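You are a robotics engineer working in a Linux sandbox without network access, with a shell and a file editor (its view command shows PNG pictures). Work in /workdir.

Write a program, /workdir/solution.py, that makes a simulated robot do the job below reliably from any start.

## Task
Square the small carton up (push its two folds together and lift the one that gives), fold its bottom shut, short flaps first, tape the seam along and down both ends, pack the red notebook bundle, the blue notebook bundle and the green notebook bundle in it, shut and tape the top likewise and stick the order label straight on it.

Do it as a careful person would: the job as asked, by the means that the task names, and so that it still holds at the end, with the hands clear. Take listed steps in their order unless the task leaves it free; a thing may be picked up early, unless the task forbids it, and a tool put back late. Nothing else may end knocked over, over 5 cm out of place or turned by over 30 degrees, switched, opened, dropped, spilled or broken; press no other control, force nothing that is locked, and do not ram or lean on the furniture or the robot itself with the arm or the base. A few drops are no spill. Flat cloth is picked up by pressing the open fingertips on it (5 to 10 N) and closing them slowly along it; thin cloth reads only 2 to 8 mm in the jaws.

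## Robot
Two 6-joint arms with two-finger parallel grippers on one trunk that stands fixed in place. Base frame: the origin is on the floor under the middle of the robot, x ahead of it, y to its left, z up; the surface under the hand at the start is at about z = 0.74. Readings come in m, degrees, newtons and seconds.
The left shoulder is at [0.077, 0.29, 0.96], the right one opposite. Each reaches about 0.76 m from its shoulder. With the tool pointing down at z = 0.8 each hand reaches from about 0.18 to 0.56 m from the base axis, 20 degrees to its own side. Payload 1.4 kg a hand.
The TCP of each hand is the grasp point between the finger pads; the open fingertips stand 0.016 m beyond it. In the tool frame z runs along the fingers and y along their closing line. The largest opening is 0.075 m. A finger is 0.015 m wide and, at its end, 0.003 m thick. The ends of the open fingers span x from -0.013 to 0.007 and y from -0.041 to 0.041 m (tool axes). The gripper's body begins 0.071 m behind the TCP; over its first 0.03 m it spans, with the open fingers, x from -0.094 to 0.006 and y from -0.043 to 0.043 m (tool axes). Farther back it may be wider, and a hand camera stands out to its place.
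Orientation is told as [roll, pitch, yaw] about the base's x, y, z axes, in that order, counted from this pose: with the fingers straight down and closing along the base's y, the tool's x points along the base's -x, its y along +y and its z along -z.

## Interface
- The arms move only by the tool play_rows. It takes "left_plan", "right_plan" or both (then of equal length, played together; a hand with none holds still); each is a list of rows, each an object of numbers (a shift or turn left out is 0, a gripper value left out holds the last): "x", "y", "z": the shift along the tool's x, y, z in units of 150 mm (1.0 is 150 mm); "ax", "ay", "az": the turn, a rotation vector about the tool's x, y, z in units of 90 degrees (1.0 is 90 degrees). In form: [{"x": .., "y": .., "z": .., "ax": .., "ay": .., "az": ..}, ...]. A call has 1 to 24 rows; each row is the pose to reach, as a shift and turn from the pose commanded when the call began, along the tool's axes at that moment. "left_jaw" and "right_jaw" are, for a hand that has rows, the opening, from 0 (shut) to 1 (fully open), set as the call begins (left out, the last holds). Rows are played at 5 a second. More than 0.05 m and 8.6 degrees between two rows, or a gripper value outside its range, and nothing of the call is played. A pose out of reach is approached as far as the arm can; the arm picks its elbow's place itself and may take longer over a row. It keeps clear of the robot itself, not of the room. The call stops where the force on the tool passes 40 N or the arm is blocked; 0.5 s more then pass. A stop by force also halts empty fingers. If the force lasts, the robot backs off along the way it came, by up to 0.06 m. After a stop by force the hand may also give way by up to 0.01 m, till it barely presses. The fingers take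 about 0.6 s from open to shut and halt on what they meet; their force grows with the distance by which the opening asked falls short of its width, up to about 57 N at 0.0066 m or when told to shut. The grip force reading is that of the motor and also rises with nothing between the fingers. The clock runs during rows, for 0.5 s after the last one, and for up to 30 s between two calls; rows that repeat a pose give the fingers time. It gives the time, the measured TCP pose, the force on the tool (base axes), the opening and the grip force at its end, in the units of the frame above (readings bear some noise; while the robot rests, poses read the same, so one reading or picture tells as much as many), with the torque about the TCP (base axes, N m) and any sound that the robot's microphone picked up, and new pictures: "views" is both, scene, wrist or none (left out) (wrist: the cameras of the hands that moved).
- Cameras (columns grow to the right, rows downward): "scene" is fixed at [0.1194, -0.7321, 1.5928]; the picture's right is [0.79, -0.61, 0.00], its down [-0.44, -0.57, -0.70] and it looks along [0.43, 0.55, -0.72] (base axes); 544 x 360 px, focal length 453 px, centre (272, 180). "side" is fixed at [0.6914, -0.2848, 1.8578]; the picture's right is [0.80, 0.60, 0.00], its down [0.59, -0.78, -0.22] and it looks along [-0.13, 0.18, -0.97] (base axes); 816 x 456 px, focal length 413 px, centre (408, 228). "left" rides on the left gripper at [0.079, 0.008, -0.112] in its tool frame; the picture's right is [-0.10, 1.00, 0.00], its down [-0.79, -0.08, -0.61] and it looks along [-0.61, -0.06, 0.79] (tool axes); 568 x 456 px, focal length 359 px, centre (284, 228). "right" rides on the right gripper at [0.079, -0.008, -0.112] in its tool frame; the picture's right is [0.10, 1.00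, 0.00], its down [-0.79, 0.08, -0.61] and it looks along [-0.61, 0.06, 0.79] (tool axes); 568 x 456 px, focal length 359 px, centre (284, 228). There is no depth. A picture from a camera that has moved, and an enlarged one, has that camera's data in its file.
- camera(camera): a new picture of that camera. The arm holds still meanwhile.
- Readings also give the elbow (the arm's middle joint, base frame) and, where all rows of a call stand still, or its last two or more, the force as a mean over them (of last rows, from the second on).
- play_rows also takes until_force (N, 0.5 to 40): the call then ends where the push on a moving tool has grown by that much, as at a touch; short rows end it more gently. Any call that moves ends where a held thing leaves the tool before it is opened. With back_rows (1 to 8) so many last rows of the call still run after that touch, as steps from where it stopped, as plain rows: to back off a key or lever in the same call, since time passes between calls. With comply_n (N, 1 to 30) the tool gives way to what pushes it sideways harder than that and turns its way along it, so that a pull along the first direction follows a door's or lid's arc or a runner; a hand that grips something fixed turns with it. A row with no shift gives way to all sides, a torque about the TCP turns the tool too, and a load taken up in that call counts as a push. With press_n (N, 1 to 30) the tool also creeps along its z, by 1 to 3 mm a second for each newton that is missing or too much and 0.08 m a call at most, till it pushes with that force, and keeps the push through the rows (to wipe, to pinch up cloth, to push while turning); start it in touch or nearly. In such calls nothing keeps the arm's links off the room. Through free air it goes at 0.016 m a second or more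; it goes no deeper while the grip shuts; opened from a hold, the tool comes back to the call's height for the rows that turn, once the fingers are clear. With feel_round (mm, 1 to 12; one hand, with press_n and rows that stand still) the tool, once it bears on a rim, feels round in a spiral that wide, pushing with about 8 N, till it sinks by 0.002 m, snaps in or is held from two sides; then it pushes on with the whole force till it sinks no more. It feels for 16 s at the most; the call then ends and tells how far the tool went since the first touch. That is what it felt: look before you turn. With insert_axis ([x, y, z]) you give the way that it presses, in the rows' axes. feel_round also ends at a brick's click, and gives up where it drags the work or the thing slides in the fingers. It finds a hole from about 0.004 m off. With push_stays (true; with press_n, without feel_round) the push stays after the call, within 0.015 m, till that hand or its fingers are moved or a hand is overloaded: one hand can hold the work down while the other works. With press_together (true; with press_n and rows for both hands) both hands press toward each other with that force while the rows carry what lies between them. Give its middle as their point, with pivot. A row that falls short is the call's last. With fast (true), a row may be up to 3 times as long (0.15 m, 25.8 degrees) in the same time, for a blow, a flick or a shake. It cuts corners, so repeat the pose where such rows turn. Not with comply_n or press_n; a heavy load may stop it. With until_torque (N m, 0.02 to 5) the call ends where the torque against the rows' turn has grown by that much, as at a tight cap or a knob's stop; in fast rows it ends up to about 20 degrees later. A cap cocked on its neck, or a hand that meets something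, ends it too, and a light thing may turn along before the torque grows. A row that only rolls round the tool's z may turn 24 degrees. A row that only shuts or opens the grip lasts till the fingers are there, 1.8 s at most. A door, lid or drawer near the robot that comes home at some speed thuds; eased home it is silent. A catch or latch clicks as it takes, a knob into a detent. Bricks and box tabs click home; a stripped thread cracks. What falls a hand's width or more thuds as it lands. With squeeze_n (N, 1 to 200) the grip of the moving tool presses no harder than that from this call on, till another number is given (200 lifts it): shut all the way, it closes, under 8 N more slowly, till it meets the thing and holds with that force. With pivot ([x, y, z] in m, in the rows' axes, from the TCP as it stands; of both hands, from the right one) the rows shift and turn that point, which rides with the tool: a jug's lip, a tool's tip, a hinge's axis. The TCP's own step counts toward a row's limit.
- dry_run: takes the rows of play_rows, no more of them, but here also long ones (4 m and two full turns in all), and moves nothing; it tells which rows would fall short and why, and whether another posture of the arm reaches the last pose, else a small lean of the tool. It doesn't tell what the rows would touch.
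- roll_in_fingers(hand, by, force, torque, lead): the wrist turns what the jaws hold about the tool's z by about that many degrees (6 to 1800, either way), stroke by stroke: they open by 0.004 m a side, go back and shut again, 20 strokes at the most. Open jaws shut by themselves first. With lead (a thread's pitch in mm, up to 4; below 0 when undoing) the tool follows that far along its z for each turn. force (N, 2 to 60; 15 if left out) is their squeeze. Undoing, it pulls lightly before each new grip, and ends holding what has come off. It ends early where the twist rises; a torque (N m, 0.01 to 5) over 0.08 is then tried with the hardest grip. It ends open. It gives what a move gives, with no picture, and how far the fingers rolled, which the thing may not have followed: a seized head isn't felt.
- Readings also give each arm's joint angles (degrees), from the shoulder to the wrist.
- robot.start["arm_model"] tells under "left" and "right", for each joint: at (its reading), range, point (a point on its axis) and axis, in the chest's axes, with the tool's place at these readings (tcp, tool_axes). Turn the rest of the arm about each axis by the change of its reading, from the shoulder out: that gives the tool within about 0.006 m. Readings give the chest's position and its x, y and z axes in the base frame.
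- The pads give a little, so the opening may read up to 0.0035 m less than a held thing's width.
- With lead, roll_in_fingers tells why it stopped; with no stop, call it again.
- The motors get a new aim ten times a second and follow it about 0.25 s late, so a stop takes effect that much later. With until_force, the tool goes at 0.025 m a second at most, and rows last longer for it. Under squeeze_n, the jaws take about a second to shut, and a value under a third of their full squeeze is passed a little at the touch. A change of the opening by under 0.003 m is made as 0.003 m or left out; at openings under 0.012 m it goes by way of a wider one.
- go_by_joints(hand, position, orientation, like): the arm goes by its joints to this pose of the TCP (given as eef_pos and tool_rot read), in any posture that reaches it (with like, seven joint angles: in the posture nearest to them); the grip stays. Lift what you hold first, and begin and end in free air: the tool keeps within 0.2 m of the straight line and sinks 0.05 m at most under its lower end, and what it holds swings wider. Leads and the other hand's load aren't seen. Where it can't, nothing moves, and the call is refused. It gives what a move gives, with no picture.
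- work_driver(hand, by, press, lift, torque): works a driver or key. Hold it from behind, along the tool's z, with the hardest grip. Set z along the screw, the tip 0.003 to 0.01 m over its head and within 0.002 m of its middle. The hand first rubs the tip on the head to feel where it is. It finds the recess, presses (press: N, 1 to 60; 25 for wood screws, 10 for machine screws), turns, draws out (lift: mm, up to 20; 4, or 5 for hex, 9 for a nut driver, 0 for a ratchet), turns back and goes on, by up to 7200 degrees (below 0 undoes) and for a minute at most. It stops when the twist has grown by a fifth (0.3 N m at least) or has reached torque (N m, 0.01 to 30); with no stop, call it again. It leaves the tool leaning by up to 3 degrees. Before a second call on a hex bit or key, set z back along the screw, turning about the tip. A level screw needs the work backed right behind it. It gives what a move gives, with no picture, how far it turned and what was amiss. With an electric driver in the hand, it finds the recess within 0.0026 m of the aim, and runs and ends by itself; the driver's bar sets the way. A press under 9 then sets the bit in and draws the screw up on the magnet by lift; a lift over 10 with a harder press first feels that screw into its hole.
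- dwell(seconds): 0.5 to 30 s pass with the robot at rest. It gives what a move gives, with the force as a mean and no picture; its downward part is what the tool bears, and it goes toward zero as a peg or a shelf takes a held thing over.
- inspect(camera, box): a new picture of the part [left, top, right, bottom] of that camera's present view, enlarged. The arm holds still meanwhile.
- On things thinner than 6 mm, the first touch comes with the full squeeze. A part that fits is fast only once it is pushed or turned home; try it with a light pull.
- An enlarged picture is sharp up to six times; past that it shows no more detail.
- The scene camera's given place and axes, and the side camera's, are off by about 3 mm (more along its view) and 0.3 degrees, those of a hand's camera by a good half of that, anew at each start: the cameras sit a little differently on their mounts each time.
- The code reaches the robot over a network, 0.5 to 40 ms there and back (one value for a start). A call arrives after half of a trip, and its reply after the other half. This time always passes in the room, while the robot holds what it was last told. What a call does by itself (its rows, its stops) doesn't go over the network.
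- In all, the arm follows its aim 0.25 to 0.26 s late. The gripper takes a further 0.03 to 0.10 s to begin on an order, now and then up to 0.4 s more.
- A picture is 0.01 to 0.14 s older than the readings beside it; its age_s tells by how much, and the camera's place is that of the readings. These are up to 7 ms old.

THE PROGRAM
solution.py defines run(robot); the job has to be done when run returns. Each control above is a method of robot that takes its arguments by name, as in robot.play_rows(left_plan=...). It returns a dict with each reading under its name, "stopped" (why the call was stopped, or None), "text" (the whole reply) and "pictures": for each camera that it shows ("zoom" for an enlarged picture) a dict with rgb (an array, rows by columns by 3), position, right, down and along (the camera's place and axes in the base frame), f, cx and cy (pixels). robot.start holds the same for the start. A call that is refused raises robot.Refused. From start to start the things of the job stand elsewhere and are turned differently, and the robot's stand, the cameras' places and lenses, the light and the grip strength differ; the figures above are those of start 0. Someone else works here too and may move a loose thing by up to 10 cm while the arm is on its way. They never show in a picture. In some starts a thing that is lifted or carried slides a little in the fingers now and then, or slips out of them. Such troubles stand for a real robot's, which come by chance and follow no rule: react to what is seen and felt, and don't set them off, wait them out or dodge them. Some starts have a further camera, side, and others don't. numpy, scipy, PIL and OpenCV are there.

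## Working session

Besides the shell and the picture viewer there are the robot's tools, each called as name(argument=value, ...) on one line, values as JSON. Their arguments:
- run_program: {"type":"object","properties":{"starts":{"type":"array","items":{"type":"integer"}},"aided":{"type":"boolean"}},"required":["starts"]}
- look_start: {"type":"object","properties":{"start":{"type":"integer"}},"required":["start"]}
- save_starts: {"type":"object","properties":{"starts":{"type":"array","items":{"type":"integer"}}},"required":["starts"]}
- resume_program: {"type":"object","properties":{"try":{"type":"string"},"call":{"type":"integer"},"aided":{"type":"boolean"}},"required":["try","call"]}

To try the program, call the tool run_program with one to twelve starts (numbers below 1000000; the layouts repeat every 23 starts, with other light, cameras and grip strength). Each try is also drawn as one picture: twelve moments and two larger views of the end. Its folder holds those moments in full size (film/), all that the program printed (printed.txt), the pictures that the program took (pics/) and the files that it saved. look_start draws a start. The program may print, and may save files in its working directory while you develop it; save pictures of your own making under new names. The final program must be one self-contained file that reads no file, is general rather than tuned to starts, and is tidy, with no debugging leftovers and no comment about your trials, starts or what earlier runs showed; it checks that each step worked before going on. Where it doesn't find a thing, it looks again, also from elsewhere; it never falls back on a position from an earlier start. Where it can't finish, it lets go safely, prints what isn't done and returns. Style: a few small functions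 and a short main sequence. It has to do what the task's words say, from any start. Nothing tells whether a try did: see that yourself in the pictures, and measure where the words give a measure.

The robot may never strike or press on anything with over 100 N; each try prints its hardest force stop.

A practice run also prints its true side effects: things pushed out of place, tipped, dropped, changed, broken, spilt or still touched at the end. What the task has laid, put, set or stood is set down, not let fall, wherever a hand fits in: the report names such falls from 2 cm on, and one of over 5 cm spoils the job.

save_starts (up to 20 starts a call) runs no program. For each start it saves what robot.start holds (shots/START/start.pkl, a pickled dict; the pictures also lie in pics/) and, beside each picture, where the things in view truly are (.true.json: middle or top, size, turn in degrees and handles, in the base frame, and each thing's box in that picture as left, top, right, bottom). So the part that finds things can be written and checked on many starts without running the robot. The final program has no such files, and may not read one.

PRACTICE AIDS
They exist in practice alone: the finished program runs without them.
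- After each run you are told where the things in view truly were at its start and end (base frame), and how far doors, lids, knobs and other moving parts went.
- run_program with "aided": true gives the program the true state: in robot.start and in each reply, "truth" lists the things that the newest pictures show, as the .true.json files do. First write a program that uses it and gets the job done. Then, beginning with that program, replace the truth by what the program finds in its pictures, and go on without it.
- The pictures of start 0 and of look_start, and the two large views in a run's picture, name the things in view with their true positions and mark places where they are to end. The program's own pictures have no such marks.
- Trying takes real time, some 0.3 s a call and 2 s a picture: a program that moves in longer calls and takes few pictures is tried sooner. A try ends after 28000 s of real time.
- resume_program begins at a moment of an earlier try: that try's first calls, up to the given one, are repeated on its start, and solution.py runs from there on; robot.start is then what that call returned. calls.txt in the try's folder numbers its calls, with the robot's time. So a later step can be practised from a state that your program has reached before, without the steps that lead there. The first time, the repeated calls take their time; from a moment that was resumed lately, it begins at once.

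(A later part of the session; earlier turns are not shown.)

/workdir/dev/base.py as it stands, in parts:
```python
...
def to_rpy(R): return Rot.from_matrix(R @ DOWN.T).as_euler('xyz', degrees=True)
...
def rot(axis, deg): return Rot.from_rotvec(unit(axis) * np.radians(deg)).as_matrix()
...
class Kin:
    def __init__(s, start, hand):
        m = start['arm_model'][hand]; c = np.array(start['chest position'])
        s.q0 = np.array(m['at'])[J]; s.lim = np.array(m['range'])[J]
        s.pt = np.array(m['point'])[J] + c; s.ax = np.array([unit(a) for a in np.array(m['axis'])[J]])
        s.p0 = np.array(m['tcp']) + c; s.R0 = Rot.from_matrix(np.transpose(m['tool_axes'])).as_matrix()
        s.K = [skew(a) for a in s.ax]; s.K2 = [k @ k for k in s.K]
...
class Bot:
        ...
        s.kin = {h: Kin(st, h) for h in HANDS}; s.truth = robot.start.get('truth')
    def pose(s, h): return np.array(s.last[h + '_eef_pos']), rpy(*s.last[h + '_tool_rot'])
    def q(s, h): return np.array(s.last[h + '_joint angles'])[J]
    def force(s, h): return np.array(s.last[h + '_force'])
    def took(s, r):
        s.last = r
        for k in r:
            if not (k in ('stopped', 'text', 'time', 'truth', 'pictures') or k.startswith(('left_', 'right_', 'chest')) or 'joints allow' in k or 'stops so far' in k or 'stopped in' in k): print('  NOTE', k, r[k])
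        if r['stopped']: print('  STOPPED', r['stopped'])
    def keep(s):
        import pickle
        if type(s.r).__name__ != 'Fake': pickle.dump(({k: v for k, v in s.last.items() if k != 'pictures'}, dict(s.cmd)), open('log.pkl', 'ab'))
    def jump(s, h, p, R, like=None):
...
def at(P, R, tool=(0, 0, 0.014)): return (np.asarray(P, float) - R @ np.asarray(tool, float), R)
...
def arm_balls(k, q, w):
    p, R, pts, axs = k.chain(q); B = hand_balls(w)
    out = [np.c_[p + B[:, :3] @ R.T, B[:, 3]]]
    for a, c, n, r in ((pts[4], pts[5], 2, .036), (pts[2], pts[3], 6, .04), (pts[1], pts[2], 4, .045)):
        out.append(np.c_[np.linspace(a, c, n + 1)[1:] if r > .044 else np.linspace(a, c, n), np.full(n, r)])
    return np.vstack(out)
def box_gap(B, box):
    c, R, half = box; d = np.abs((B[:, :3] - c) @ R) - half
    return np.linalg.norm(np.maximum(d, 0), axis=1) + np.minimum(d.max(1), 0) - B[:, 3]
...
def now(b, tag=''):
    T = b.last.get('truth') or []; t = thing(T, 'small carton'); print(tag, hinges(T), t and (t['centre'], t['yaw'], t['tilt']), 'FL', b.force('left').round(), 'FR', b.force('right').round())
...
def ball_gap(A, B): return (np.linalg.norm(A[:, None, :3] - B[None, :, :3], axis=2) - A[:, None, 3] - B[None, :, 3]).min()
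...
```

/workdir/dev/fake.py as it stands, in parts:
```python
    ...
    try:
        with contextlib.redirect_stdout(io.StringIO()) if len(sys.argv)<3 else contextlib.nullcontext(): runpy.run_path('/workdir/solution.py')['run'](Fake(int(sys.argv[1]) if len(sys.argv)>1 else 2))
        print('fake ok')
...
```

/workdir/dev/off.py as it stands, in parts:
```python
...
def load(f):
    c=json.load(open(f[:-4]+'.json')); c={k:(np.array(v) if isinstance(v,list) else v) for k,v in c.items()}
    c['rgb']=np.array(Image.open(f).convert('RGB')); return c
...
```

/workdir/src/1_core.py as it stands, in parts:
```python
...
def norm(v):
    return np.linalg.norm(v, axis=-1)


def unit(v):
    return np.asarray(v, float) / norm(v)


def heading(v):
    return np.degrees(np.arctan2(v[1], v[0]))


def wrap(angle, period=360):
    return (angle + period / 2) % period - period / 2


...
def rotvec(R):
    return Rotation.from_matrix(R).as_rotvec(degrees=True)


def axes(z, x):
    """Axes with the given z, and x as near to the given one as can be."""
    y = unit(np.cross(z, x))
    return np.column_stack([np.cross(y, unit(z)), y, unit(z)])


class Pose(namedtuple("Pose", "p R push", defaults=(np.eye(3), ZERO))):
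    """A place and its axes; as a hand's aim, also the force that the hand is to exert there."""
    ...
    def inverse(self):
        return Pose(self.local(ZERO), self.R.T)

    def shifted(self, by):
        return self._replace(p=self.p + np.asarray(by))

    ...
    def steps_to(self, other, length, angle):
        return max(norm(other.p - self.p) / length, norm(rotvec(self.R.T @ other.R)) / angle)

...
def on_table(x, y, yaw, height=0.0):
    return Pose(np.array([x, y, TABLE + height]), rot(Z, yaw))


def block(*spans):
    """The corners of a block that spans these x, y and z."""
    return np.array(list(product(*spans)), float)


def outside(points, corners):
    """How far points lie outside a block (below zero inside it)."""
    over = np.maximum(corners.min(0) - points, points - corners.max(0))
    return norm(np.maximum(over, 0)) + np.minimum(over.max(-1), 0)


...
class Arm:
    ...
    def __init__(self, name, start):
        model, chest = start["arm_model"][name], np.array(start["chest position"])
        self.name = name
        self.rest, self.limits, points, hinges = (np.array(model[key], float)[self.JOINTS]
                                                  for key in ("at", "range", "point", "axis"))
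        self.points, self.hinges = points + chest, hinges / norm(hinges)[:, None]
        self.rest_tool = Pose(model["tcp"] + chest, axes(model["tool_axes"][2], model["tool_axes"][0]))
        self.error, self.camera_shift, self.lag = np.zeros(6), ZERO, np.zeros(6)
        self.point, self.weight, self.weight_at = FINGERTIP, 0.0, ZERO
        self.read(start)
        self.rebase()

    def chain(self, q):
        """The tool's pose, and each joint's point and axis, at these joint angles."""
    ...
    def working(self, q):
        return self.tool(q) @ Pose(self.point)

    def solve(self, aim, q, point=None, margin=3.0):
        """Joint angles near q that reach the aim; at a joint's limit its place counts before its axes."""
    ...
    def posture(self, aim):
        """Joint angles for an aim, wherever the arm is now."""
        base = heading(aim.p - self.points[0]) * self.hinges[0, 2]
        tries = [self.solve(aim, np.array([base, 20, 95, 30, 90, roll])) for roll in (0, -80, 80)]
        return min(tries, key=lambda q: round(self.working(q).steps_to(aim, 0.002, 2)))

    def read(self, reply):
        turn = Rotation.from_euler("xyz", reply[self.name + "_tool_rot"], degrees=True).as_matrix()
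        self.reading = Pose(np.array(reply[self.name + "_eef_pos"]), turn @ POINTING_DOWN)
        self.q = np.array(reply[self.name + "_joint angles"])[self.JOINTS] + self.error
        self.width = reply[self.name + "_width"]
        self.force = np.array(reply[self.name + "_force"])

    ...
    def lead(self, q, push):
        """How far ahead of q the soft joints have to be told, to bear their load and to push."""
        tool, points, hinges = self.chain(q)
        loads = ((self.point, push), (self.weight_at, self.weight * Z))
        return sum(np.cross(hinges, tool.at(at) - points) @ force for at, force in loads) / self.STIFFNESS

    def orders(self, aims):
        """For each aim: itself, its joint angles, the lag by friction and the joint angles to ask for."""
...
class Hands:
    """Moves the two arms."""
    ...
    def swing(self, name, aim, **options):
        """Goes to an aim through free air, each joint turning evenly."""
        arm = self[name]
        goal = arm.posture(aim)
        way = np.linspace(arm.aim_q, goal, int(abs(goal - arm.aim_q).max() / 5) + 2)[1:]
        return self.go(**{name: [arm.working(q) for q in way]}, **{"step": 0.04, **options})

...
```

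View /tmp/m.png

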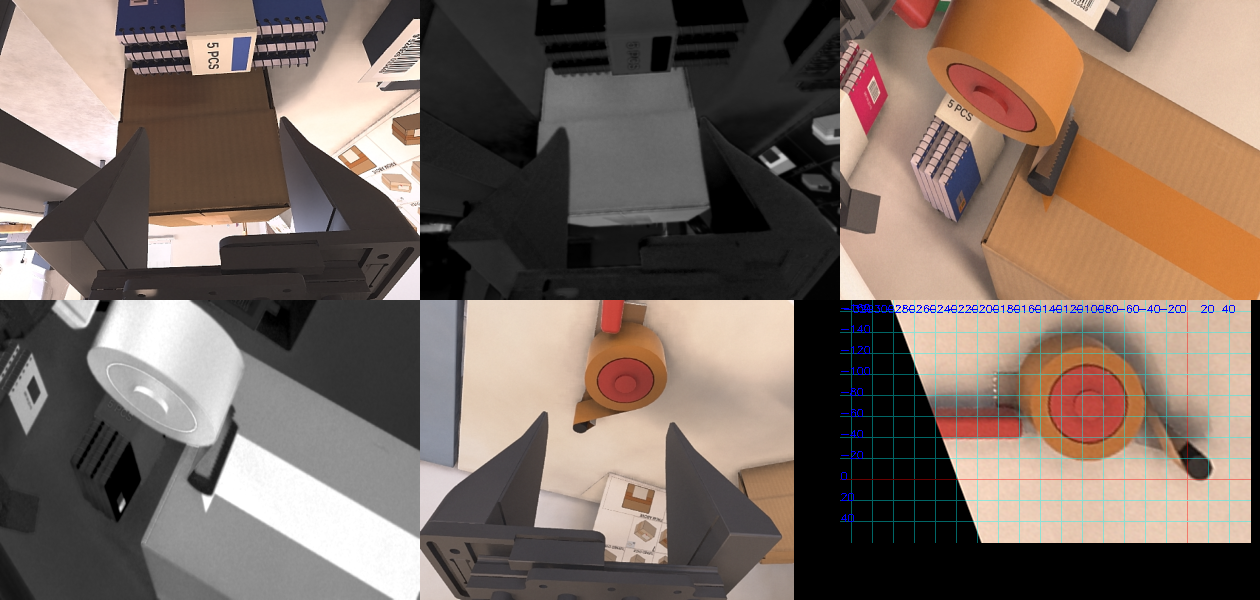

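```bash
cd /workdir && cat > src/2_shapes.py <<'E'


# ---------------------------------------------------------------- shapes

FLAT_CARTON = [block((-0.1335, 0.1335), (-0.028, 0.188), (0, 0.0035)), block((-0.056, 0.056), (-0.1915, 0.1915), (0.002, 0.007)),
               block((-0.1335, 0.1335), (-0.188, 0.028), (0.006, 0.012)), block((-0.130, 0.130), (-0.188, 0.188), (0.003, 0.009))]
HALF_WIDTH, HALF_LENGTH, HALF_HEIGHT, FLAP = 0.0835, 0.1135, 0.056, 0.08
BUNDLE = block((-0.0635, 0.0635), (-0.022, 0.022), (0, 0.093))
LABEL = block((-0.057, 0.057), (-0.038, 0.038), (0,))
FEEDER = block((-0.057, 0.086), (-0.06, 0.06), (-0.075, 0))
GUN_HANDLE = block((-0.29, -0.163), (0.0335, 0.0535), (-0.016, 0.016))
GUN_ROLL = np.array([(-0.103 + 0.054 * cos(a), 0.063 + 0.054 * sin(a), z) for a in range(0, 360, 20) for z in (-0.024, 0.024)])
GUN_NOSE = block((-0.06, 0.013), (-0.013, 0.035), (-0.029, 0.029))


def carton_plates(skew, upper, lower):
    """Walls and flaps about the carton's middle: x across it, y along the seam.

    upper: how far the front, left, back and right flaps are folded in; lower: those beneath.
    """
    posts = np.array([(a * HALF_WIDTH * cos(skew), b * HALF_LENGTH + a * HALF_WIDTH * sin(skew), 0)
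                      for a, b in ((-1, -1), (-1, 1), (1, 1), (1, -1), (-1, -1))])
    plates = []
    for k, angle in enumerate(upper):
        edge = posts[k:k + 2]
        along = unit(edge[1] - edge[0])
        plates.append(np.vstack([edge + HALF_HEIGHT * Z, edge - HALF_HEIGHT * Z]))
        for up, fold in ((Z, angle), (-Z, lower)):
            hinge = edge + np.outer([0.005, -0.005], along) + up * (HALF_HEIGHT - 0.004 * (k % 2))
            plates.append(np.vstack([hinge, hinge + FLAP * (cos(fold) * up + sin(fold) * np.cross(along, Z))]))
    return plates


def hand_parts(width):
    """The fingers, body and camera of a hand as convex pieces, in the tool's axes."""
    finger = np.vstack([block((-0.005, 0.005), (0, 0.003), (0.016,)), block((-0.02,), (0, 0.007), (-0.006,)),
                        block((-0.094, 0.007), (-0.002, 0.023), (-0.055, -0.071))]) + width / 2 * Y
    return [finger, finger * [1, -1, 1], block((-0.094, 0.006), (-0.046, 0.046), (-0.071, -0.105)),
            block((-0.076, -0.012), (-0.032, 0.032), (-0.105, -0.16)),
            block((0, 0.07), (-0.012, 0.012), (-0.118, -0.132)), block((0.066, 0.107), (-0.024, 0.024), (-0.103, -0.145))]


def arm_parts(arm):
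    """The links and the hand of an arm as convex pieces, where they are now."""
    tool, joints, hinges = arm.chain(arm.q)
    links = [Pose(joints[a], axes(joints[b] - joints[a], hinges[a])).at(
        block((-0.046, 0.046), (-0.046, 0.046), (-0.046, norm(joints[b] - joints[a]) + 0.046)))
        for a, b in ((1, 2), (2, 3), (3, 4), (4, 5))]
    return [tool.at(part) for part in hand_parts(arm.width)] + links
E
cat > src/3_vision.py <<'E'


# ---------------------------------------------------------------- vision

Colour = namedtuple("Colour", "hue spread strength")
CARD, TAPE, GUN = Colour(55, 22, 0.15), Colour(55, 22, 0.47), Colour(32, 41, 0.42)
BUNDLE_COLOURS = {"red": Colour(-26, 14, 0.45), "blue": Colour(-114, 22, 0.33), "green": Colour(155, 25, 0.3)}


class View:
    """A picture: its camera, its lightness and tint, and where the robot is not in the way."""

    def __init__(self, picture, pose):
        self.pose, self.f, self.centre = pose, picture["f"], np.array([picture["cx"], picture["cy"]]) - 0.5
        logs = np.log(cv2.GaussianBlur(np.float32(picture["rgb"]), (0, 0), 0.9) + 4)
        self.light = logs.mean(2)
        self.tint = logs[..., 0] - logs[..., 1] + 1j * (logs[..., 1] - logs[..., 2])
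        self.clear = np.ones(self.light.shape, bool)

    def pixels(self, points):
        local = self.pose.local(points)
        return self.centre + self.f * local[..., :2] / np.maximum(local[..., 2:], 0.01)

    def rays(self, pixels):
        """Directions of pixels, in the camera's axes."""
        return np.c_[(pixels - self.centre) / self.f, np.ones(len(pixels))]

    def sample(self, image, points):
        """An image's values at points in the room; not a number where they cannot be seen."""
        where = np.moveaxis(self.pixels(points)[..., ::-1], -1, 0)
        return ndimage.map_coordinates(np.where(self.clear, image, np.nan), where, order=1, cval=np.nan)

    def covered(self, parts):
        mask = np.zeros(self.light.shape, np.uint8)
        for part in parts:
            cv2.fillConvexPoly(mask, cv2.convexHull(np.int32(16 * self.pixels(part))), 1, shift=4)
        return mask

    def shows(self, colour):
        return (abs(self.tint) > colour.strength) & (abs(wrap(np.angle(self.tint, True) - colour.hue)) < colour.spread)

    def cast(self):
        """The tint that light grey things have in this camera."""
        tints, cast = self.tint[(self.light > np.median(self.light)) & (self.light < 5.42)], 0.11 + 0.06j
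        for spread in (0.16, 0.1, 0.05):
            cast = tints[abs(tints - cast) < spread].mean()
        return cast


class Eyes:
    """Takes views with the cameras."""

    def __init__(self, robot, hands):
        self.robot, self.hands = robot, hands
        self.fixed = {name: picture for name, picture in robot.start["pictures"].items() if name not in SIDE}
        self.turn = {name: np.eye(3) for name in self.fixed}
        self.cast = {name: View(picture, None).cast() for name, picture in robot.start["pictures"].items()}

    def view(self, name, picture):
        pose = Pose(np.array(picture["position"]), axes(picture["along"], picture["right"]))
        view = View(picture, pose)
        view.camera = name
        view.tint -= self.cast[name]
        if name in self.fixed:
            view.mount = pose
        else:
            arm = self.hands[name]
            view.mount = arm.reading.inverse() @ pose
            view.q = arm.solve(arm.reading, arm.q - arm.error, ZERO, margin=-10)
        self.place(view)
        parts = [part for hand in SIDE for part in arm_parts(self.hands[hand])[:4 if hand == name else None]]
        ahead = [part for part in parts if view.pose.local(part)[:, 2].max() > 0.02]
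        view.clear = cv2.dilate(view.covered(ahead), np.ones((19, 19))) == 0
        return view

    def place(self, view):
        """Works out where a view's camera truly was."""
        if view.camera in self.fixed:
            view.pose = Pose(view.mount.p, self.turn[view.camera] @ view.mount.R)
        else:
            arm = self.hands[view.camera]
            view.pose = arm.tool(view.q + arm.error) @ view.mount.shifted(arm.camera_shift)

    def take(self, name):
        return self.view(name, self.robot.camera(camera=name)["pictures"][name])

    def enlarged(self, target, radius):
        """What the fixed cameras see round a point."""
        views = []
        for name, picture in self.fixed.items():
            whole = self.view(name, picture)
            middle, half = whole.pixels(target), whole.f * radius / norm(target - whole.pose.p)
            box = np.clip([middle - half, middle + half], 0, whole.light.shape[::-1]).astype(int)
            if (box[1] - box[0]).min() > max(half, 20):
                views.append(self.view(name, self.robot.inspect(camera=name, box=box.ravel().tolist())["pictures"]["zoom"]))
        return views

    def look(self, name, place, target, roll=0):
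        """Takes a hand's camera to a place, turned to a target, and gives its view."""
        self.hands.swing(name, watching(self.hands[name], place, target, roll), **{name + "_jaw": 0})
        return self.take(name)


def watching(arm, place, target, roll=0):
    """The aim at which the camera, at about that place, sees the target clear of the fingers."""
    line = unit(np.subtract(target, place))
    R = rot(line, roll) @ axes(line, arm.points[0] - target - 0.5 * Z) @ rot(Y, 22)
    return Pose(place + R @ [-0.079, 0, 0.126], R)


def climb(score, guesses, steps):
    """The best of the guesses, improved by ever smaller steps, and its score."""
    guesses, moves = np.array(guesses, float), np.diag(steps)[np.nonzero(steps)]
    moves = np.vstack([0 * moves[:1], moves, -moves])
    best, size = guesses[np.argmax(score(guesses))], 1.0
    while size > 0.03:
        scores = score(best + size * moves)
        best = best + size * moves[np.argmax(scores)]
        size /= 1 if np.argmax(scores) else 2
    return best, scores.max()


def fit_shape(views, masks, shape, guesses, steps):
    """The values with which the pieces shape(*values) cover the masks best, and how well they do (0 to 1)."""
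    votes = [np.float32((2.0 * mask - 1) * view.clear) for view, mask in zip(views, masks)]

    def agreement(values):
        parts = shape(*values)
        return sum(vote[view.covered(parts).view(bool)].sum() * norm(parts[0][0] - view.pose.p) ** 0 for view, vote in zip(views, votes))

    best = climb(lambda guesses: np.array([agreement(values) for values in guesses]), guesses, steps)[0]
    shared = either = 0
    for view, mask in zip(views, masks):
        inside = view.covered(shape(*best))
        near = cv2.dilate(inside, np.ones((41, 41)))
        shared += np.sum(view.clear & mask & (inside > 0))
        either += np.sum(view.clear & (mask & (near > 0) | (inside > 0)))
    return best, shared / (either + 100)


def card_outline(view):
    """Rays to where the largest piece of card in a view meets the bare table."""
    pieces = ndimage.label(ndimage.binary_closing(view.shows(CARD) & ~view.shows(TAPE), iterations=3))[0]
    card = pieces == 1 + np.argmax(np.bincount(pieces.ravel(), minlength=2)[1:])
    if card.sum() < 2000:
        return np.zeros((0, 3))
    table = (abs(view.tint) < 0.11) & (view.light > np.median(view.light[card]) - 0.25)
    other = ndimage.binary_opening(~card & ~table, iterations=3) | ~view.clear
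    edge = card & ~ndimage.binary_erosion(card) & ndimage.binary_dilation(table, iterations=4)
    edge &= ~ndimage.binary_dilation(other, iterations=7, border_value=1)
    return view.rays(np.argwhere(edge)[::5, ::-1])


def calibrate(eyes, views, flat):
    """Finds the errors of the joints and cameras by which all views of the flat carton agree."""
    outlines = [card_outline(view) for view in views]
    spread = np.r_[0.1, 0.1, 30, np.tile([1.2, 1.0, 1.0, 1.6, 2.2, 2.2, 0.0012, 0.0012, 0.0012], 2), [0.3] * 3 * len(eyes.fixed)]

    def misses(scaled):
        values = scaled * spread
        for arm, own in zip((eyes.hands.left, eyes.hands.right), values[3:21].reshape(2, 9)):
            arm.error, arm.camera_shift = own[:6], own[6:]
        eyes.turn = {name: rot(turn, 1) for name, turn in zip(eyes.fixed, values[21:].reshape(-1, 3))}
        found = []
        for view, rays in zip(views, outlines):
            eyes.place(view)
            camera = on_table(*flat + values[:3]).inverse() @ view.pose
            rays = rays @ camera.R.T
            off = [(abs(camera.p + rays * (z - camera.p[2]) / rays[:, 2:] - plate.mean(0)) - np.ptp(plate, axis=0) / 2)[:, :2].max(1)
                   for plate in FLAT_CARTON for z in plate[:2, 2]]
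            found.append(np.min(off, 0) * 900 * abs(rays[:, 2]) / norm(rays))
        return np.concatenate(found)

    scaled = np.zeros(len(spread))
    for softness in (12, 4, 1.5):
        def residuals(scaled):
            miss = misses(scaled)
            return np.r_[0.2 * miss / (1 + (miss / softness) ** 2) ** 0.4, scaled]
        scaled = least_squares(residuals, scaled, max_nfev=12).x
    return flat + (scaled * spread)[:3], np.median(abs(misses(scaled)))
E
sed -i 's/ \* norm(parts\[0\]\[0\] - view.pose.p) \*\* 0//' src/3_vision.py
cat > dev/lib.py <<'E'
"""offline: the concatenated source as a namespace"""
import glob,pickle,json,os,sys
os.environ['OMP_NUM_THREADS']='1'
SRC=''.join(open(f).read() for f in sorted(glob.glob('/workdir/src/*.py')))
open('/tmp/src_all.py','w').write(SRC); exec(compile(SRC,'/tmp/src_all.py','exec'))
from PIL import Image
np.set_printoptions(precision=3,suppress=True,linewidth=170)
def start(i): return pickle.load(open(f'/workdir/shots/{i}/start.pkl','rb'))
def thing(T,name): return next((t for t in T if t['name']==name),None)
def truths(n):
    T={}
    for m in (n%23,n%23+23,n%23+46):
        for f in glob.glob(f'/workdir/shots/{m}/pics/*.true.json'):
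            for t in json.load(open(f))['things']: T[(t['name'],str(np.round(t.get('centre',[0]),2)))]=t
    return list(T.values())
def show(ims,cols=3,out='/tmp/m.png'):
    h=max(i.shape[0] for i in ims); w=max(i.shape[1] for i in ims); cols=min(cols,len(ims))
    m=np.zeros((h*((len(ims)+cols-1)//cols),w*cols,3),np.uint8)
    for k,i in enumerate(ims): m[k//cols*h:k//cols*h+i.shape[0],k%cols*w:k%cols*w+i.shape[1]]=i if i.ndim==3 else i[...,None]
    Image.fromarray(m).save(out)
class Still:
    def __init__(s,st): s.start=st
E
cat > /tmp/s.py <<'E'
import sys; sys.path.insert(0,'/workdir/dev')
from lib import *
import time
np.set_printoptions(precision=2)
REF={'left':np.array([-1.07,.48,-.16,-.08,-2.3,.89]),'right':np.array([.87,-.89,.68,-.91,2.37,2.48])}
ims=[]
for n in (2,25,48):
    out,Zm,st=pickle.load(open(f'/workdir/runs/050_start{n}/cal.pkl','rb'))
    for sub in (0,1,2):
        H=Hands(Still(st)); E=Eyes(Still(st),H); V=[]
        for h,q,(p,R),c,T,qc in out[sub::3]:
            H[h].q=q; H[h].reading=Pose(p,R); H['left' if h=='right' else 'right'].q=np.array([-23,0,80,60,90,0.]); V.append(E.view(h,c))
        H.right.q=np.array([-80,0,80,60,90,0.]); V.append(E.view('scene',Zm[0]))
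        t=time.time(); flat,q=fit_shape(V[-1:],[v.shows(CARD) for v in V[-1:]],lambda *v:[on_table(*v).at(FLAT_CARTON[3])],block(np.arange(.3,.66,.05),np.arange(-.5,.11,.05),range(-60,61,20)),(.02,.02,8))
        f2,m=calibrate(E,V,flat); print(n,(flat-[.435,-.225,0])*[1e3,1e3,1],'%.2f'%q,(f2-[.435,-.225,0])*[1e3,1e3,1],'%.2f %.0fs'%(m,time.time()-t))
        for h in SIDE:
            a=H[h]; Q=[a.posture(Pose(np.array([.4,-.1+SIDE[h]*.08,z]),rot(X,-SIDE[h]*t)@POINTING_DOWN)) for z,t in ((.75,35),(.93,55))]
            print('    ',a.error,a.camera_shift*1e3,*[(a.working(q+a.error).p-a.working(q+REF[h]).p)*1e3 for q in Q])
    H=Hands(Still(st)); E=Eyes(Still(st),H)
    for nm in ('scene','left'):
        v=E.view(nm,st['pictures'][nm]); ims.append(cv2.resize((st['pictures'][nm]['rgb']*np.where(v.clear[...,None],1,[.5,1,.5])).astype(np.uint8),(400,280)))
show(ims,3)
E
python3 /tmp/s.py
```

```text
2 [-10.    -6.25   0.25] 0.94 [-3.   -5.94  0.08] 0.72 4s
     [-0.64  0.42  0.28 -0.67 -2.35  1.45] [ 0.41 -0.48  0.25] [-2.91 -2.77 -0.6 ] [-2.74 -2.75 -0.76]
     [ 0.53  0.47  0.11 -0.81  2.47  2.17] [ 0.42 -0.64 -0.03] [-0.76 -2.55 -6.58] [ 2.1  -2.43 -5.95]
2 [-10.    -6.25   0.25] 0.94 [-5.91 -5.6  -0.57] 0.76 4s
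     [-0.56  0.73 -0.06 -0.32 -2.37  0.01] [ 0.73 -0.36  0.15] [-3.56 -2.3  -2.39] [-2.87 -2.78 -2.48]
     [-0.11 -0.3   0.43 -0.46  1.81  2.22] [-0.32 -1.07  0.09] [-0.32 -4.63 -1.6 ] [ 1.59 -4.76 -0.74]
2 [-10.    -6.25   0.25] 0.94 [-7.14 -7.69 -0.57] 0.64 4s
     [-0.56  0.55  0.48 -0.92 -2.73  0.77] [ 0.87 -0.58 -0.03] [-4.75 -3.05 -1.79] [-4.12 -3.14 -2.01]
     [ 0.19  0.18  0.06 -0.04  2.12  2.7 ] [-1.   -0.85 -0.18] [-1.64 -3.42 -3.47] [ 0.97 -3.41 -2.19]
25 [-0.   2.5 -0.5] 0.95 [ 0.18 -2.44  0.62] 0.68 4s
     [-1.02  0.29  0.33 -0.55 -2.42  1.35] [-1.05  0.9  -0.01] [-1.16 -0.41  0.21] [-1.21 -0.29 -0.06]
     [ 1.1   0.47 -0.17 -0.64  2.57  1.83] [ 2.31 -0.44 -0.05] [-0.59  0.41 -6.08] [ 1.64  0.53 -5.33]
25 [-0.   2.5 -0.5] 0.95 [-1.23 -2.8  -0.35] 0.72 4s
     [-0.82  0.9  -0.17 -0.46 -2.35  0.41] [-1.35  0.7  -0.54] [-1.55 -1.3  -3.02] [-0.67 -1.74 -2.85]
     [ 0.33 -0.8   0.32 -0.36  1.91  2.29] [ 1.54 -0.33  0.32] [ 1.07 -2.13  1.46] [ 1.13 -2.36  2.22]
25 [-0.   2.5 -0.5] 0.95 [-2.34 -0.47  0.03] 0.63 4s
     [-1.22  0.26  0.62 -0.63 -2.63  0.87] [-1.29  0.56 -0.81] [-1.75  1.37 -0.48] [-1.5   1.29 -1.03]
     [ 0.97 -0.09 -0.34  0.06  2.05  2.47] [ 0.66 -0.83  0.26] [ 0.13  1.45 -0.85] [1.02 1.15 0.64]
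48 [ 1.25 -3.75  2.  ] 0.96 [ 0.24 -0.05  0.97] 0.67 3s
     [-1.23  0.56  0.07 -0.33 -2.44  1.45] [-1.19  0.68  0.24] [-0.15  0.79 -0.89] [ 0.28  0.74 -0.87]
     [ 1.31  0.2  -0.07 -0.68  2.5   1.9 ] [ 0.55 -0.46 -0.73] [-0.57  1.93 -4.64] [ 1.06  1.97 -3.99]
48 [ 1.25 -3.75  2.  ] 0.96 [-2.71 -2.46 -0.33] 0.69 4s
     [-0.74  0.96 -0.04 -0.6  -2.32  0.13] [-1.3   0.19 -0.34] [-2.43 -1.21 -4.06] [-1.25 -1.91 -4.05]
     [ 0.12 -1.01  0.28 -0.13  1.69  2.15] [ 0.02 -0.14 -0.49] [ 1.58 -2.88  3.23] [ 1.2  -3.2   4.19]
48 [ 1.25 -3.75  2.  ] 0.96 [-1.63 -0.01  0.26] 0.59 3s
     [-1.24  0.45  0.41 -0.53 -2.51  0.82] [-1.51  0.21 -0.09] [-1.19  1.61 -1.41] [-0.66  1.34 -1.79]
     [ 1.01 -0.11 -0.43  0.12  2.15  2.44] [-1.22 -0.79 -0.91] [ 0.51  1.44 -0.65] [1.11 1.18 0.84]
```

View /tmp/m.png

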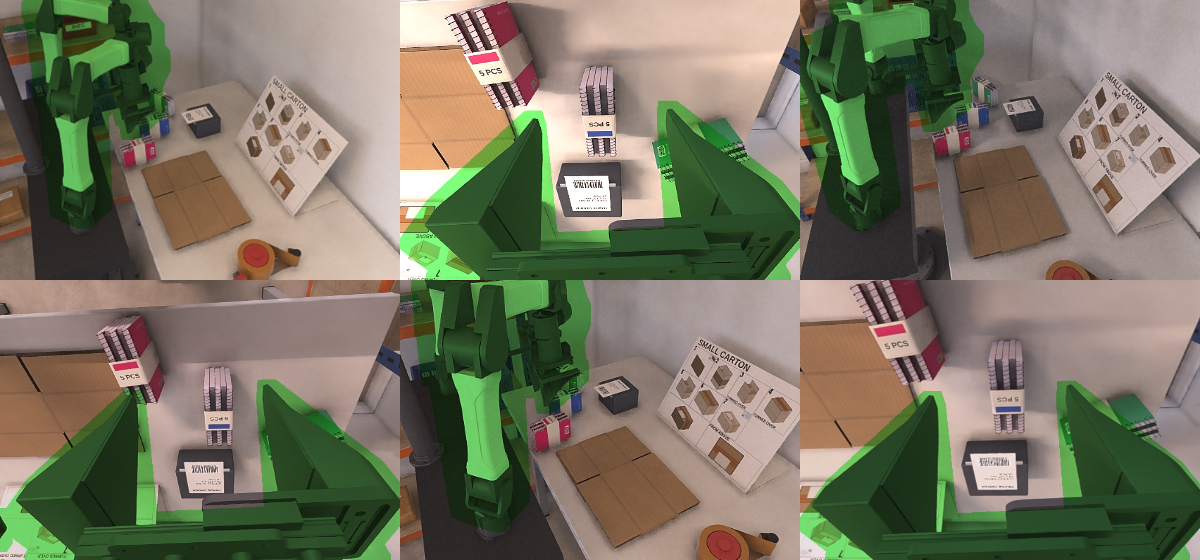

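```bash
cd /workdir && sed -i 's/block((-0.094, 0.006), (-0.046, 0.046), (-0.071, -0.105))/block((-0.094, 0.006), (-0.046, 0.046), (-0.065, -0.105))/' src/2_shapes.py && sed -i 's/@ rot(Y, 22)/@ rot(Y, 24)/' src/3_vision.py && cat > src/4_find.py <<'E'


# ---------------------------------------------------------------- finding things

class Job:
    """The robot, and what is known of the table and the things on it."""

    def __init__(self, robot):
        self.hands = Hands(robot)
        self.eyes = Eyes(robot, self.hands)
        self.flat = self.carton = self.gun = self.gun_home = self.label = None
        self.bundles, self.skew = {}, 0.0
        self.near_edge = self.left_edge = None


def from_shoulder(arm, target, turn, reach, height):
    """A place at that reach from the shoulder and height over the table, turned aside from the way to the target."""
    way = heading(target - arm.points[0]) + turn
    return np.array([*arm.points[0][:2], TABLE]) + [reach * cos(way), reach * sin(way), height]


def look_down(job, name, target, turn=0, height=0.40):
    """A hand's view of a place on the table, from as steeply above as the arm can."""
    arm = job.hands[name]
    reach = np.clip(norm((target - arm.points[0])[:2]) - 0.17, 0.14, 0.34)
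    return job.eyes.look(name, from_shoulder(arm, target, turn, reach, height), target)


def fit_flat(views):
    guesses = block(np.arange(0.3, 0.71, 0.05), np.arange(-0.5, 0.11, 0.05), range(-60, 61, 20))
    return fit_shape(views, [view.shows(CARD) & ~view.shows(TAPE) for view in views],
                     lambda *place: [on_table(*place).at(FLAT_CARTON[-1])], guesses, (0.02, 0.02, 8))


def circle_views(job, name, target):
    """Views of a target with the arm's joints in many different places."""
    stations = ((0, 0.20, 0.42, 0), (14, 0.30, 0.33, 60), (-18, 0.22, 0.44, 75), (-35, 0.33, 0.30, 20), (-30, 0.18, 0.30, -30),
                (-20, 0.32, 0.41, -70), (10, 0.17, 0.33, -75), (16, 0.28, 0.28, -25), (-5, 0.15, 0.27, 35), (-38, 0.26, 0.46, 0))
    return [job.eyes.look(name, from_shoulder(job.hands[name], target, -SIDE[name] * turn, reach, height), target, SIDE[name] * roll)
            for turn, reach, height, roll in stations]


def survey(job):
    eyes = job.eyes
    flat, fit = fit_flat([eyes.view(name, picture) for name, picture in eyes.robot.start["pictures"].items()])
    middle = on_table(*flat).p
    look_down(job, "left", middle + 0.45 * Y)
    views = circle_views(job, "right", middle)
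    job.right_views = [look_down(job, "right", middle + [x, -0.33, 0], height=0.44) for x in (0.08, -0.08)]
    views += eyes.enlarged(middle, 0.25) + circle_views(job, "left", middle)
    job.left_views = [look_down(job, "left", middle + [x, y, 0.09], height=0.44) for x, y in ((-0.06, 0.25), (0.12, 0.3), (0.1, 0.45), (-0.06, 0.45))]
    job.fixed_views = [eyes.take(name) for name in eyes.fixed]
    job.views = views
    job.flat, miss = calibrate(eyes, views, flat)
    print(flat, fit, job.flat, miss, job.hands.left.error, job.hands.right.error)
E
cat > dev/harness.py <<'E'

# ======== dev harness ========
import pickle, glob, os, sys, traceback
np.set_printoptions(precision=3, suppress=True, linewidth=170)
class Tap:
    """passes calls on, keeps the last reply and the truth"""
    def __init__(s, robot): s.r = robot; s.start = robot.start; s.Refused = robot.Refused; s.last = robot.start; s.truth = {}; s.eat(robot.start)
    def eat(s, r):
        s.last = r; s.fresh = r.get('truth') or []
        for t in s.fresh: s.truth[t['name']] = t
        for k in r:
            if 'reach' in k or 'leant' in k or k == 'heard' or 'stopped in' in k: print('  NOTE %.0f' % r['time'], k, str(r[k])[:110])
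    def __getattr__(s, k):
        def call(**kw): r = getattr(s.r, k)(**kw); s.eat(r); return r
        return call
    def __reduce__(s): return (str, ('robot',))
def hinges(T): return ' '.join(''.join(w[0] if w != 'back' else 'k' for w in t['name'].split()[2:]) + '=%d' % t['now'] for t in sorted(T, key=lambda t: t['name']) if 'now' in t and 'right wall' not in t['name'] and 'back wall' not in t['name'])
def tr(name): return TAP.truth.get(name)
def true_carton():
    T = {t['name']: t for t in TAP.fresh}
    for a, b in (('small carton left wall', 'small carton right wall'), ('small carton', 'small carton back wall')):
        if a in T and b in T: return (np.array(T[a]['centre']) + T[b]['centre']) / 2
def now(tag='', hands=''):
    t = next((t for t in TAP.fresh if t['name'] == 'small carton'), None)
    print(tag, hinges(TAP.fresh), true_carton(), t and (t['yaw'] + 90, t['tilt']), *['%s %s e%s F%s' % (h[0], JOB.hands[h].now.p, ((JOB.hands[h].now.p - JOB.hands[h].aim.p) * 1e3).round(), JOB.hands[h].force.round()) for h in SIDE if h[0] in hands])
def snap(P, rad=.2, cam='side'):
    v = JOB.eyes.view(cam, JOB.eyes.fixed[cam]); m, k = v.pixels(np.array(P)), v.f * rad / norm(P - v.pose.p)
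    TAP.inspect(camera=cam, box=np.clip([m - k, m + k], 0, v.light.shape[::-1]).astype(int).ravel().tolist())
def mark(name):
    if type(TAP.r).__name__ != 'Fake': pickle.dump((TAP.last['time'], JOB), open('state_%s.pkl' % name, 'wb'))
def run(robot):
    global TAP, JOB
    TAP = Tap(robot)
    if RESUME:
        JOB = loadjob(RESUME); JOB.hands.robot = JOB.eyes.robot = TAP
    else: JOB = Job(TAP)
    try: body(JOB)
    except Failed as e: print('FAILED', e, [f.name for f in traceback.extract_tb(e.__traceback__)][2:])
    mark('end')
def freeze(o):
    if isinstance(o, Pose): return {'__c': 'Pose', 'v': tuple(o)}
    if isinstance(o, Tap): return None
    if type(o).__name__ in ('Job', 'Hands', 'Eyes', 'Arm', 'View'): return {'__c': type(o).__name__, 'v': {k: freeze(v) for k, v in vars(o).items() if not (k == 'hands' and type(o).__name__ == 'Eyes')}}
    if isinstance(o, dict): return {k: freeze(v) for k, v in o.items()}
    return type(o)(map(freeze, o)) if type(o) in (list, tuple) else o
def thaw(o):
    if isinstance(o, dict) and '__c' in o:
        if o['__c'] == 'Pose': return Pose(*o['v'])
        x = object.__new__(globals()[o['__c']]); vars(x).update(thaw(o['v'])); return x
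    if isinstance(o, dict): return {k: thaw(v) for k, v in o.items()}
    return type(o)(map(thaw, o)) if type(o) in (list, tuple) else o
def mark(name):
    if type(TAP.r).__name__ != 'Fake': pickle.dump((TAP.last['time'], freeze(JOB)), open('state_%s.pkl' % name, 'wb'))
def loadjob(f):
    job = thaw(pickle.load(open(f, 'rb'))[1]); job.eyes.hands = job.hands; return job
E
cat > dev/b.py <<'E'
"""b.py [run mark] < body : writes the dev solution.py and runs the kinematic stand-in (env START, V, NOFAKE)"""
import sys,glob,pickle,os,subprocess
res=None; st=os.environ.get('START','2')
if len(sys.argv)>1:
    d=glob.glob('/workdir/runs/'+sys.argv[1]+('*' if '_' not in sys.argv[1] else ''))[0]; st=d.split('start')[1]; res=d+'/state_%s.pkl'%(sys.argv[2] if len(sys.argv)>2 else 'end')
    t=pickle.load(open(res,'rb'))[0]; L=[l.split() for l in open(d+'/calls.txt') if l[0].isdigit()]
    print('resume',os.path.basename(d),[l[0] for l in L if float(l[1])<=t+.15][-1])
src=''.join(open(f).read() for f in sorted(glob.glob('/workdir/src/*.py')))
open('/workdir/solution.py','w').write(src+open('/workdir/dev/harness.py').read()+'RESUME = %r\n'%res+sys.stdin.read())
if not os.environ.get('NOFAKE'): subprocess.run(['python3','/workdir/dev/fake2.py',str(int(st)%23)])
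E
cat > dev/fake2.py <<'E'
"""kinematic stand-in for the dev solution.py: fake2.py start..."""
import sys,os,io,contextlib,traceback; sys.path.insert(0,'/workdir/dev')
import lib, numpy as np
S={'__name__':'sol'}; exec(compile(open('/workdir/solution.py').read(),'/workdir/solution.py','exec'),S)
globals().update({k:v for k,v in S.items() if k!='__name__'})
import base
def edges(parts): return np.vstack([((p[:,None]*t+p[None]*(1-t)).reshape(-1,3)) for p in parts for t in (0,.25,.5)])
class Fake:
    class Refused(Exception): pass
    def __init__(s,n):
        s.n=n; s.start=lib.start(n); s.start['truth']=lib.truths(n); s.a={h:Arm(h,s.start) for h in SIDE}; s.q={h:s.a[h].q for h in SIDE}; s.c={h:s.a[h].reading for h in SIDE}; s.w={h:.075 for h in SIDE}; s.t=0; s.warn={}
        if RESUME:
            j=loadjob(RESUME); s.q={h:j.hands[h].told_q for h in SIDE}; s.c={h:j.hands[h].told for h in SIDE}; s.w={h:j.hands[h].width for h in SIDE}; s.a={h:j.hands[h] for h in SIDE}
        s.shown=dict(s.q)
    def note(s,kind,v,extra=''):
        k=(kind,'>'.join(f.name for f in traceback.extract_stack() if 'solution' in f.filename and f.name not in ('run','body','go','play','both','<genexpr>','call','<listcomp>','swing')))
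        ln=[f.lineno for f in traceback.extract_stack() if 'solution' in f.filename and f.name==k[1].split('>')[-1]]
        if k not in s.warn or v>s.warn[k][0]: s.warn[k]=(v,ln,extra)
    def rep(s):
        r={k:v for k,v in s.start.items() if k!='arm_model'}; r['time']=s.t; r['stopped']=None; r['text']=''
        for h in SIDE:
            c=s.a[h].tool(s.shown[h]); r[h+'_eef_pos']=list(c.p); r[h+'_tool_rot']=list(base.to_rpy(c.R)); r[h+'_joint angles']=list(np.insert(s.shown[h],2,0)); r[h+'_width']=s.w[h]
        r['pictures']=dict(r['pictures'],zoom=r['pictures']['scene']); return r
    def play_rows(s,**kw):
        for h in SIDE:
            c0=s.c[h]
            if h+'_jaw' in kw: assert h+'_plan' in kw and 0<=kw[h+'_jaw']<=1; s.w[h]=kw[h+'_jaw']*0.075
            for w in kw.get(h+'_plan',[]):
                c=c0@Pose(np.array([w[k] for k in 'xyz'])*0.15,rot(np.array([w['a'+k] for k in 'xyz']),90)); assert c.steps_to(s.c[h],.05,8.6)<1,'row too long'; s.c[h]=c
        s.t+=.5+.2*len(kw.get('left_plan') or kw['right_plan']); return s.rep()
    def camera(s,**k): return s.rep()
    inspect=dwell=camera
play=Hands.play
def checked(self,orders,options):
    F=self.robot.r; job=S['JOB']
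    for rows in zip(*orders.values()):
        q={h:self[h].aim_q for h in SIDE}
        for arm,o in zip(orders,rows):
            q[arm.name]=o[1]; F.shown[arm.name]=o[1]-arm.error; a=norm(rotvec(arm.tool(o[1]).R.T@o[0].R))
            if a>4: F.note('relaxed '+arm.name,a,o[1].round())
            a=abs(o[1]-arm.error+arm.lead(o[1],o[0].push)-np.clip(o[1]-arm.error+arm.lead(o[1],o[0].push),*arm.limits.T)).max()
            if a>2: F.note('clipped '+arm.name,a,o[1].round())
        B={}
        for h in SIDE:
            k=type('K',(),{'chain':lambda _,q,a=self[h]:(lambda t,p,x:(t.p,t.R,p,x))(*a.chain(q))})(); w=options.get(h+'_jaw',F.w[h]/.075)*.075; B[h]=base.arm_balls(k,q[h],w)
            if self[h] in orders:
                g=base.box_gap(B[h],base.BODY).min()
                if g<.012: F.note('body '+h,-g*1e3)
                g=(B[h][:,2]-B[h][:,3]).min()-.74
                if g<-.003: F.note('table '+h,-g*1e3)
                if (B[h][:,1]+B[h][:,3]).max()>.5: F.note('shelf',(B[h][:,1]+B[h][:,3]).max())
                for nm,(P,C) in (S['obstacles'](job) if 'obstacles' in S else {}).items():
                    g=(outside(P.local(B[h][:,:3]),C)-B[h][:,3]).min()
                    if g<.004 and not (self[h].weight or 'pick' in str([f.name for f in traceback.extract_stack()])): F.note(nm+' '+h,-g*1e3)
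        g=base.ball_gap(B['left'],B['right'])
        if g<.012: F.note('arms',-g*1e3)
    return play(self,orders,options)
Hands.play=checked
if os.path.exists('/workdir/dev/stubs.py'): exec(open('/workdir/dev/stubs.py').read(),S)
for n in sys.argv[1:]:
    F=Fake(int(n)); out=io.StringIO()
    try:
        with contextlib.redirect_stdout(out): S['run'](F)
    except Exception as e: print('CRASH',repr(e),[(f.lineno,f.line[:80]) for f in traceback.extract_tb(e.__traceback__)][-3:])
    print('fake',n,'t=%.0f'%F.t,*[l for l in out.getvalue().split('\n') if os.environ.get('V') or 'FAILED' in l],sep='\n' if os.environ.get('V') else ' ')
    for k,v in F.warn.items(): print('   ',*k,'%.3g'%v[0],*v[1:])
E
cat > dev/stubs.py <<'E'
def calibrate(eyes, views, flat): return flat, 0
E
echo "
def body(job): survey(job)" | python3 dev/b.py; python3 dev/fake2.py 14 21 22 18
```

```text
fake 2 t=67
fake 14 t=65
fake 21 t=68
fake 22 t=62
fake 18 t=65
```

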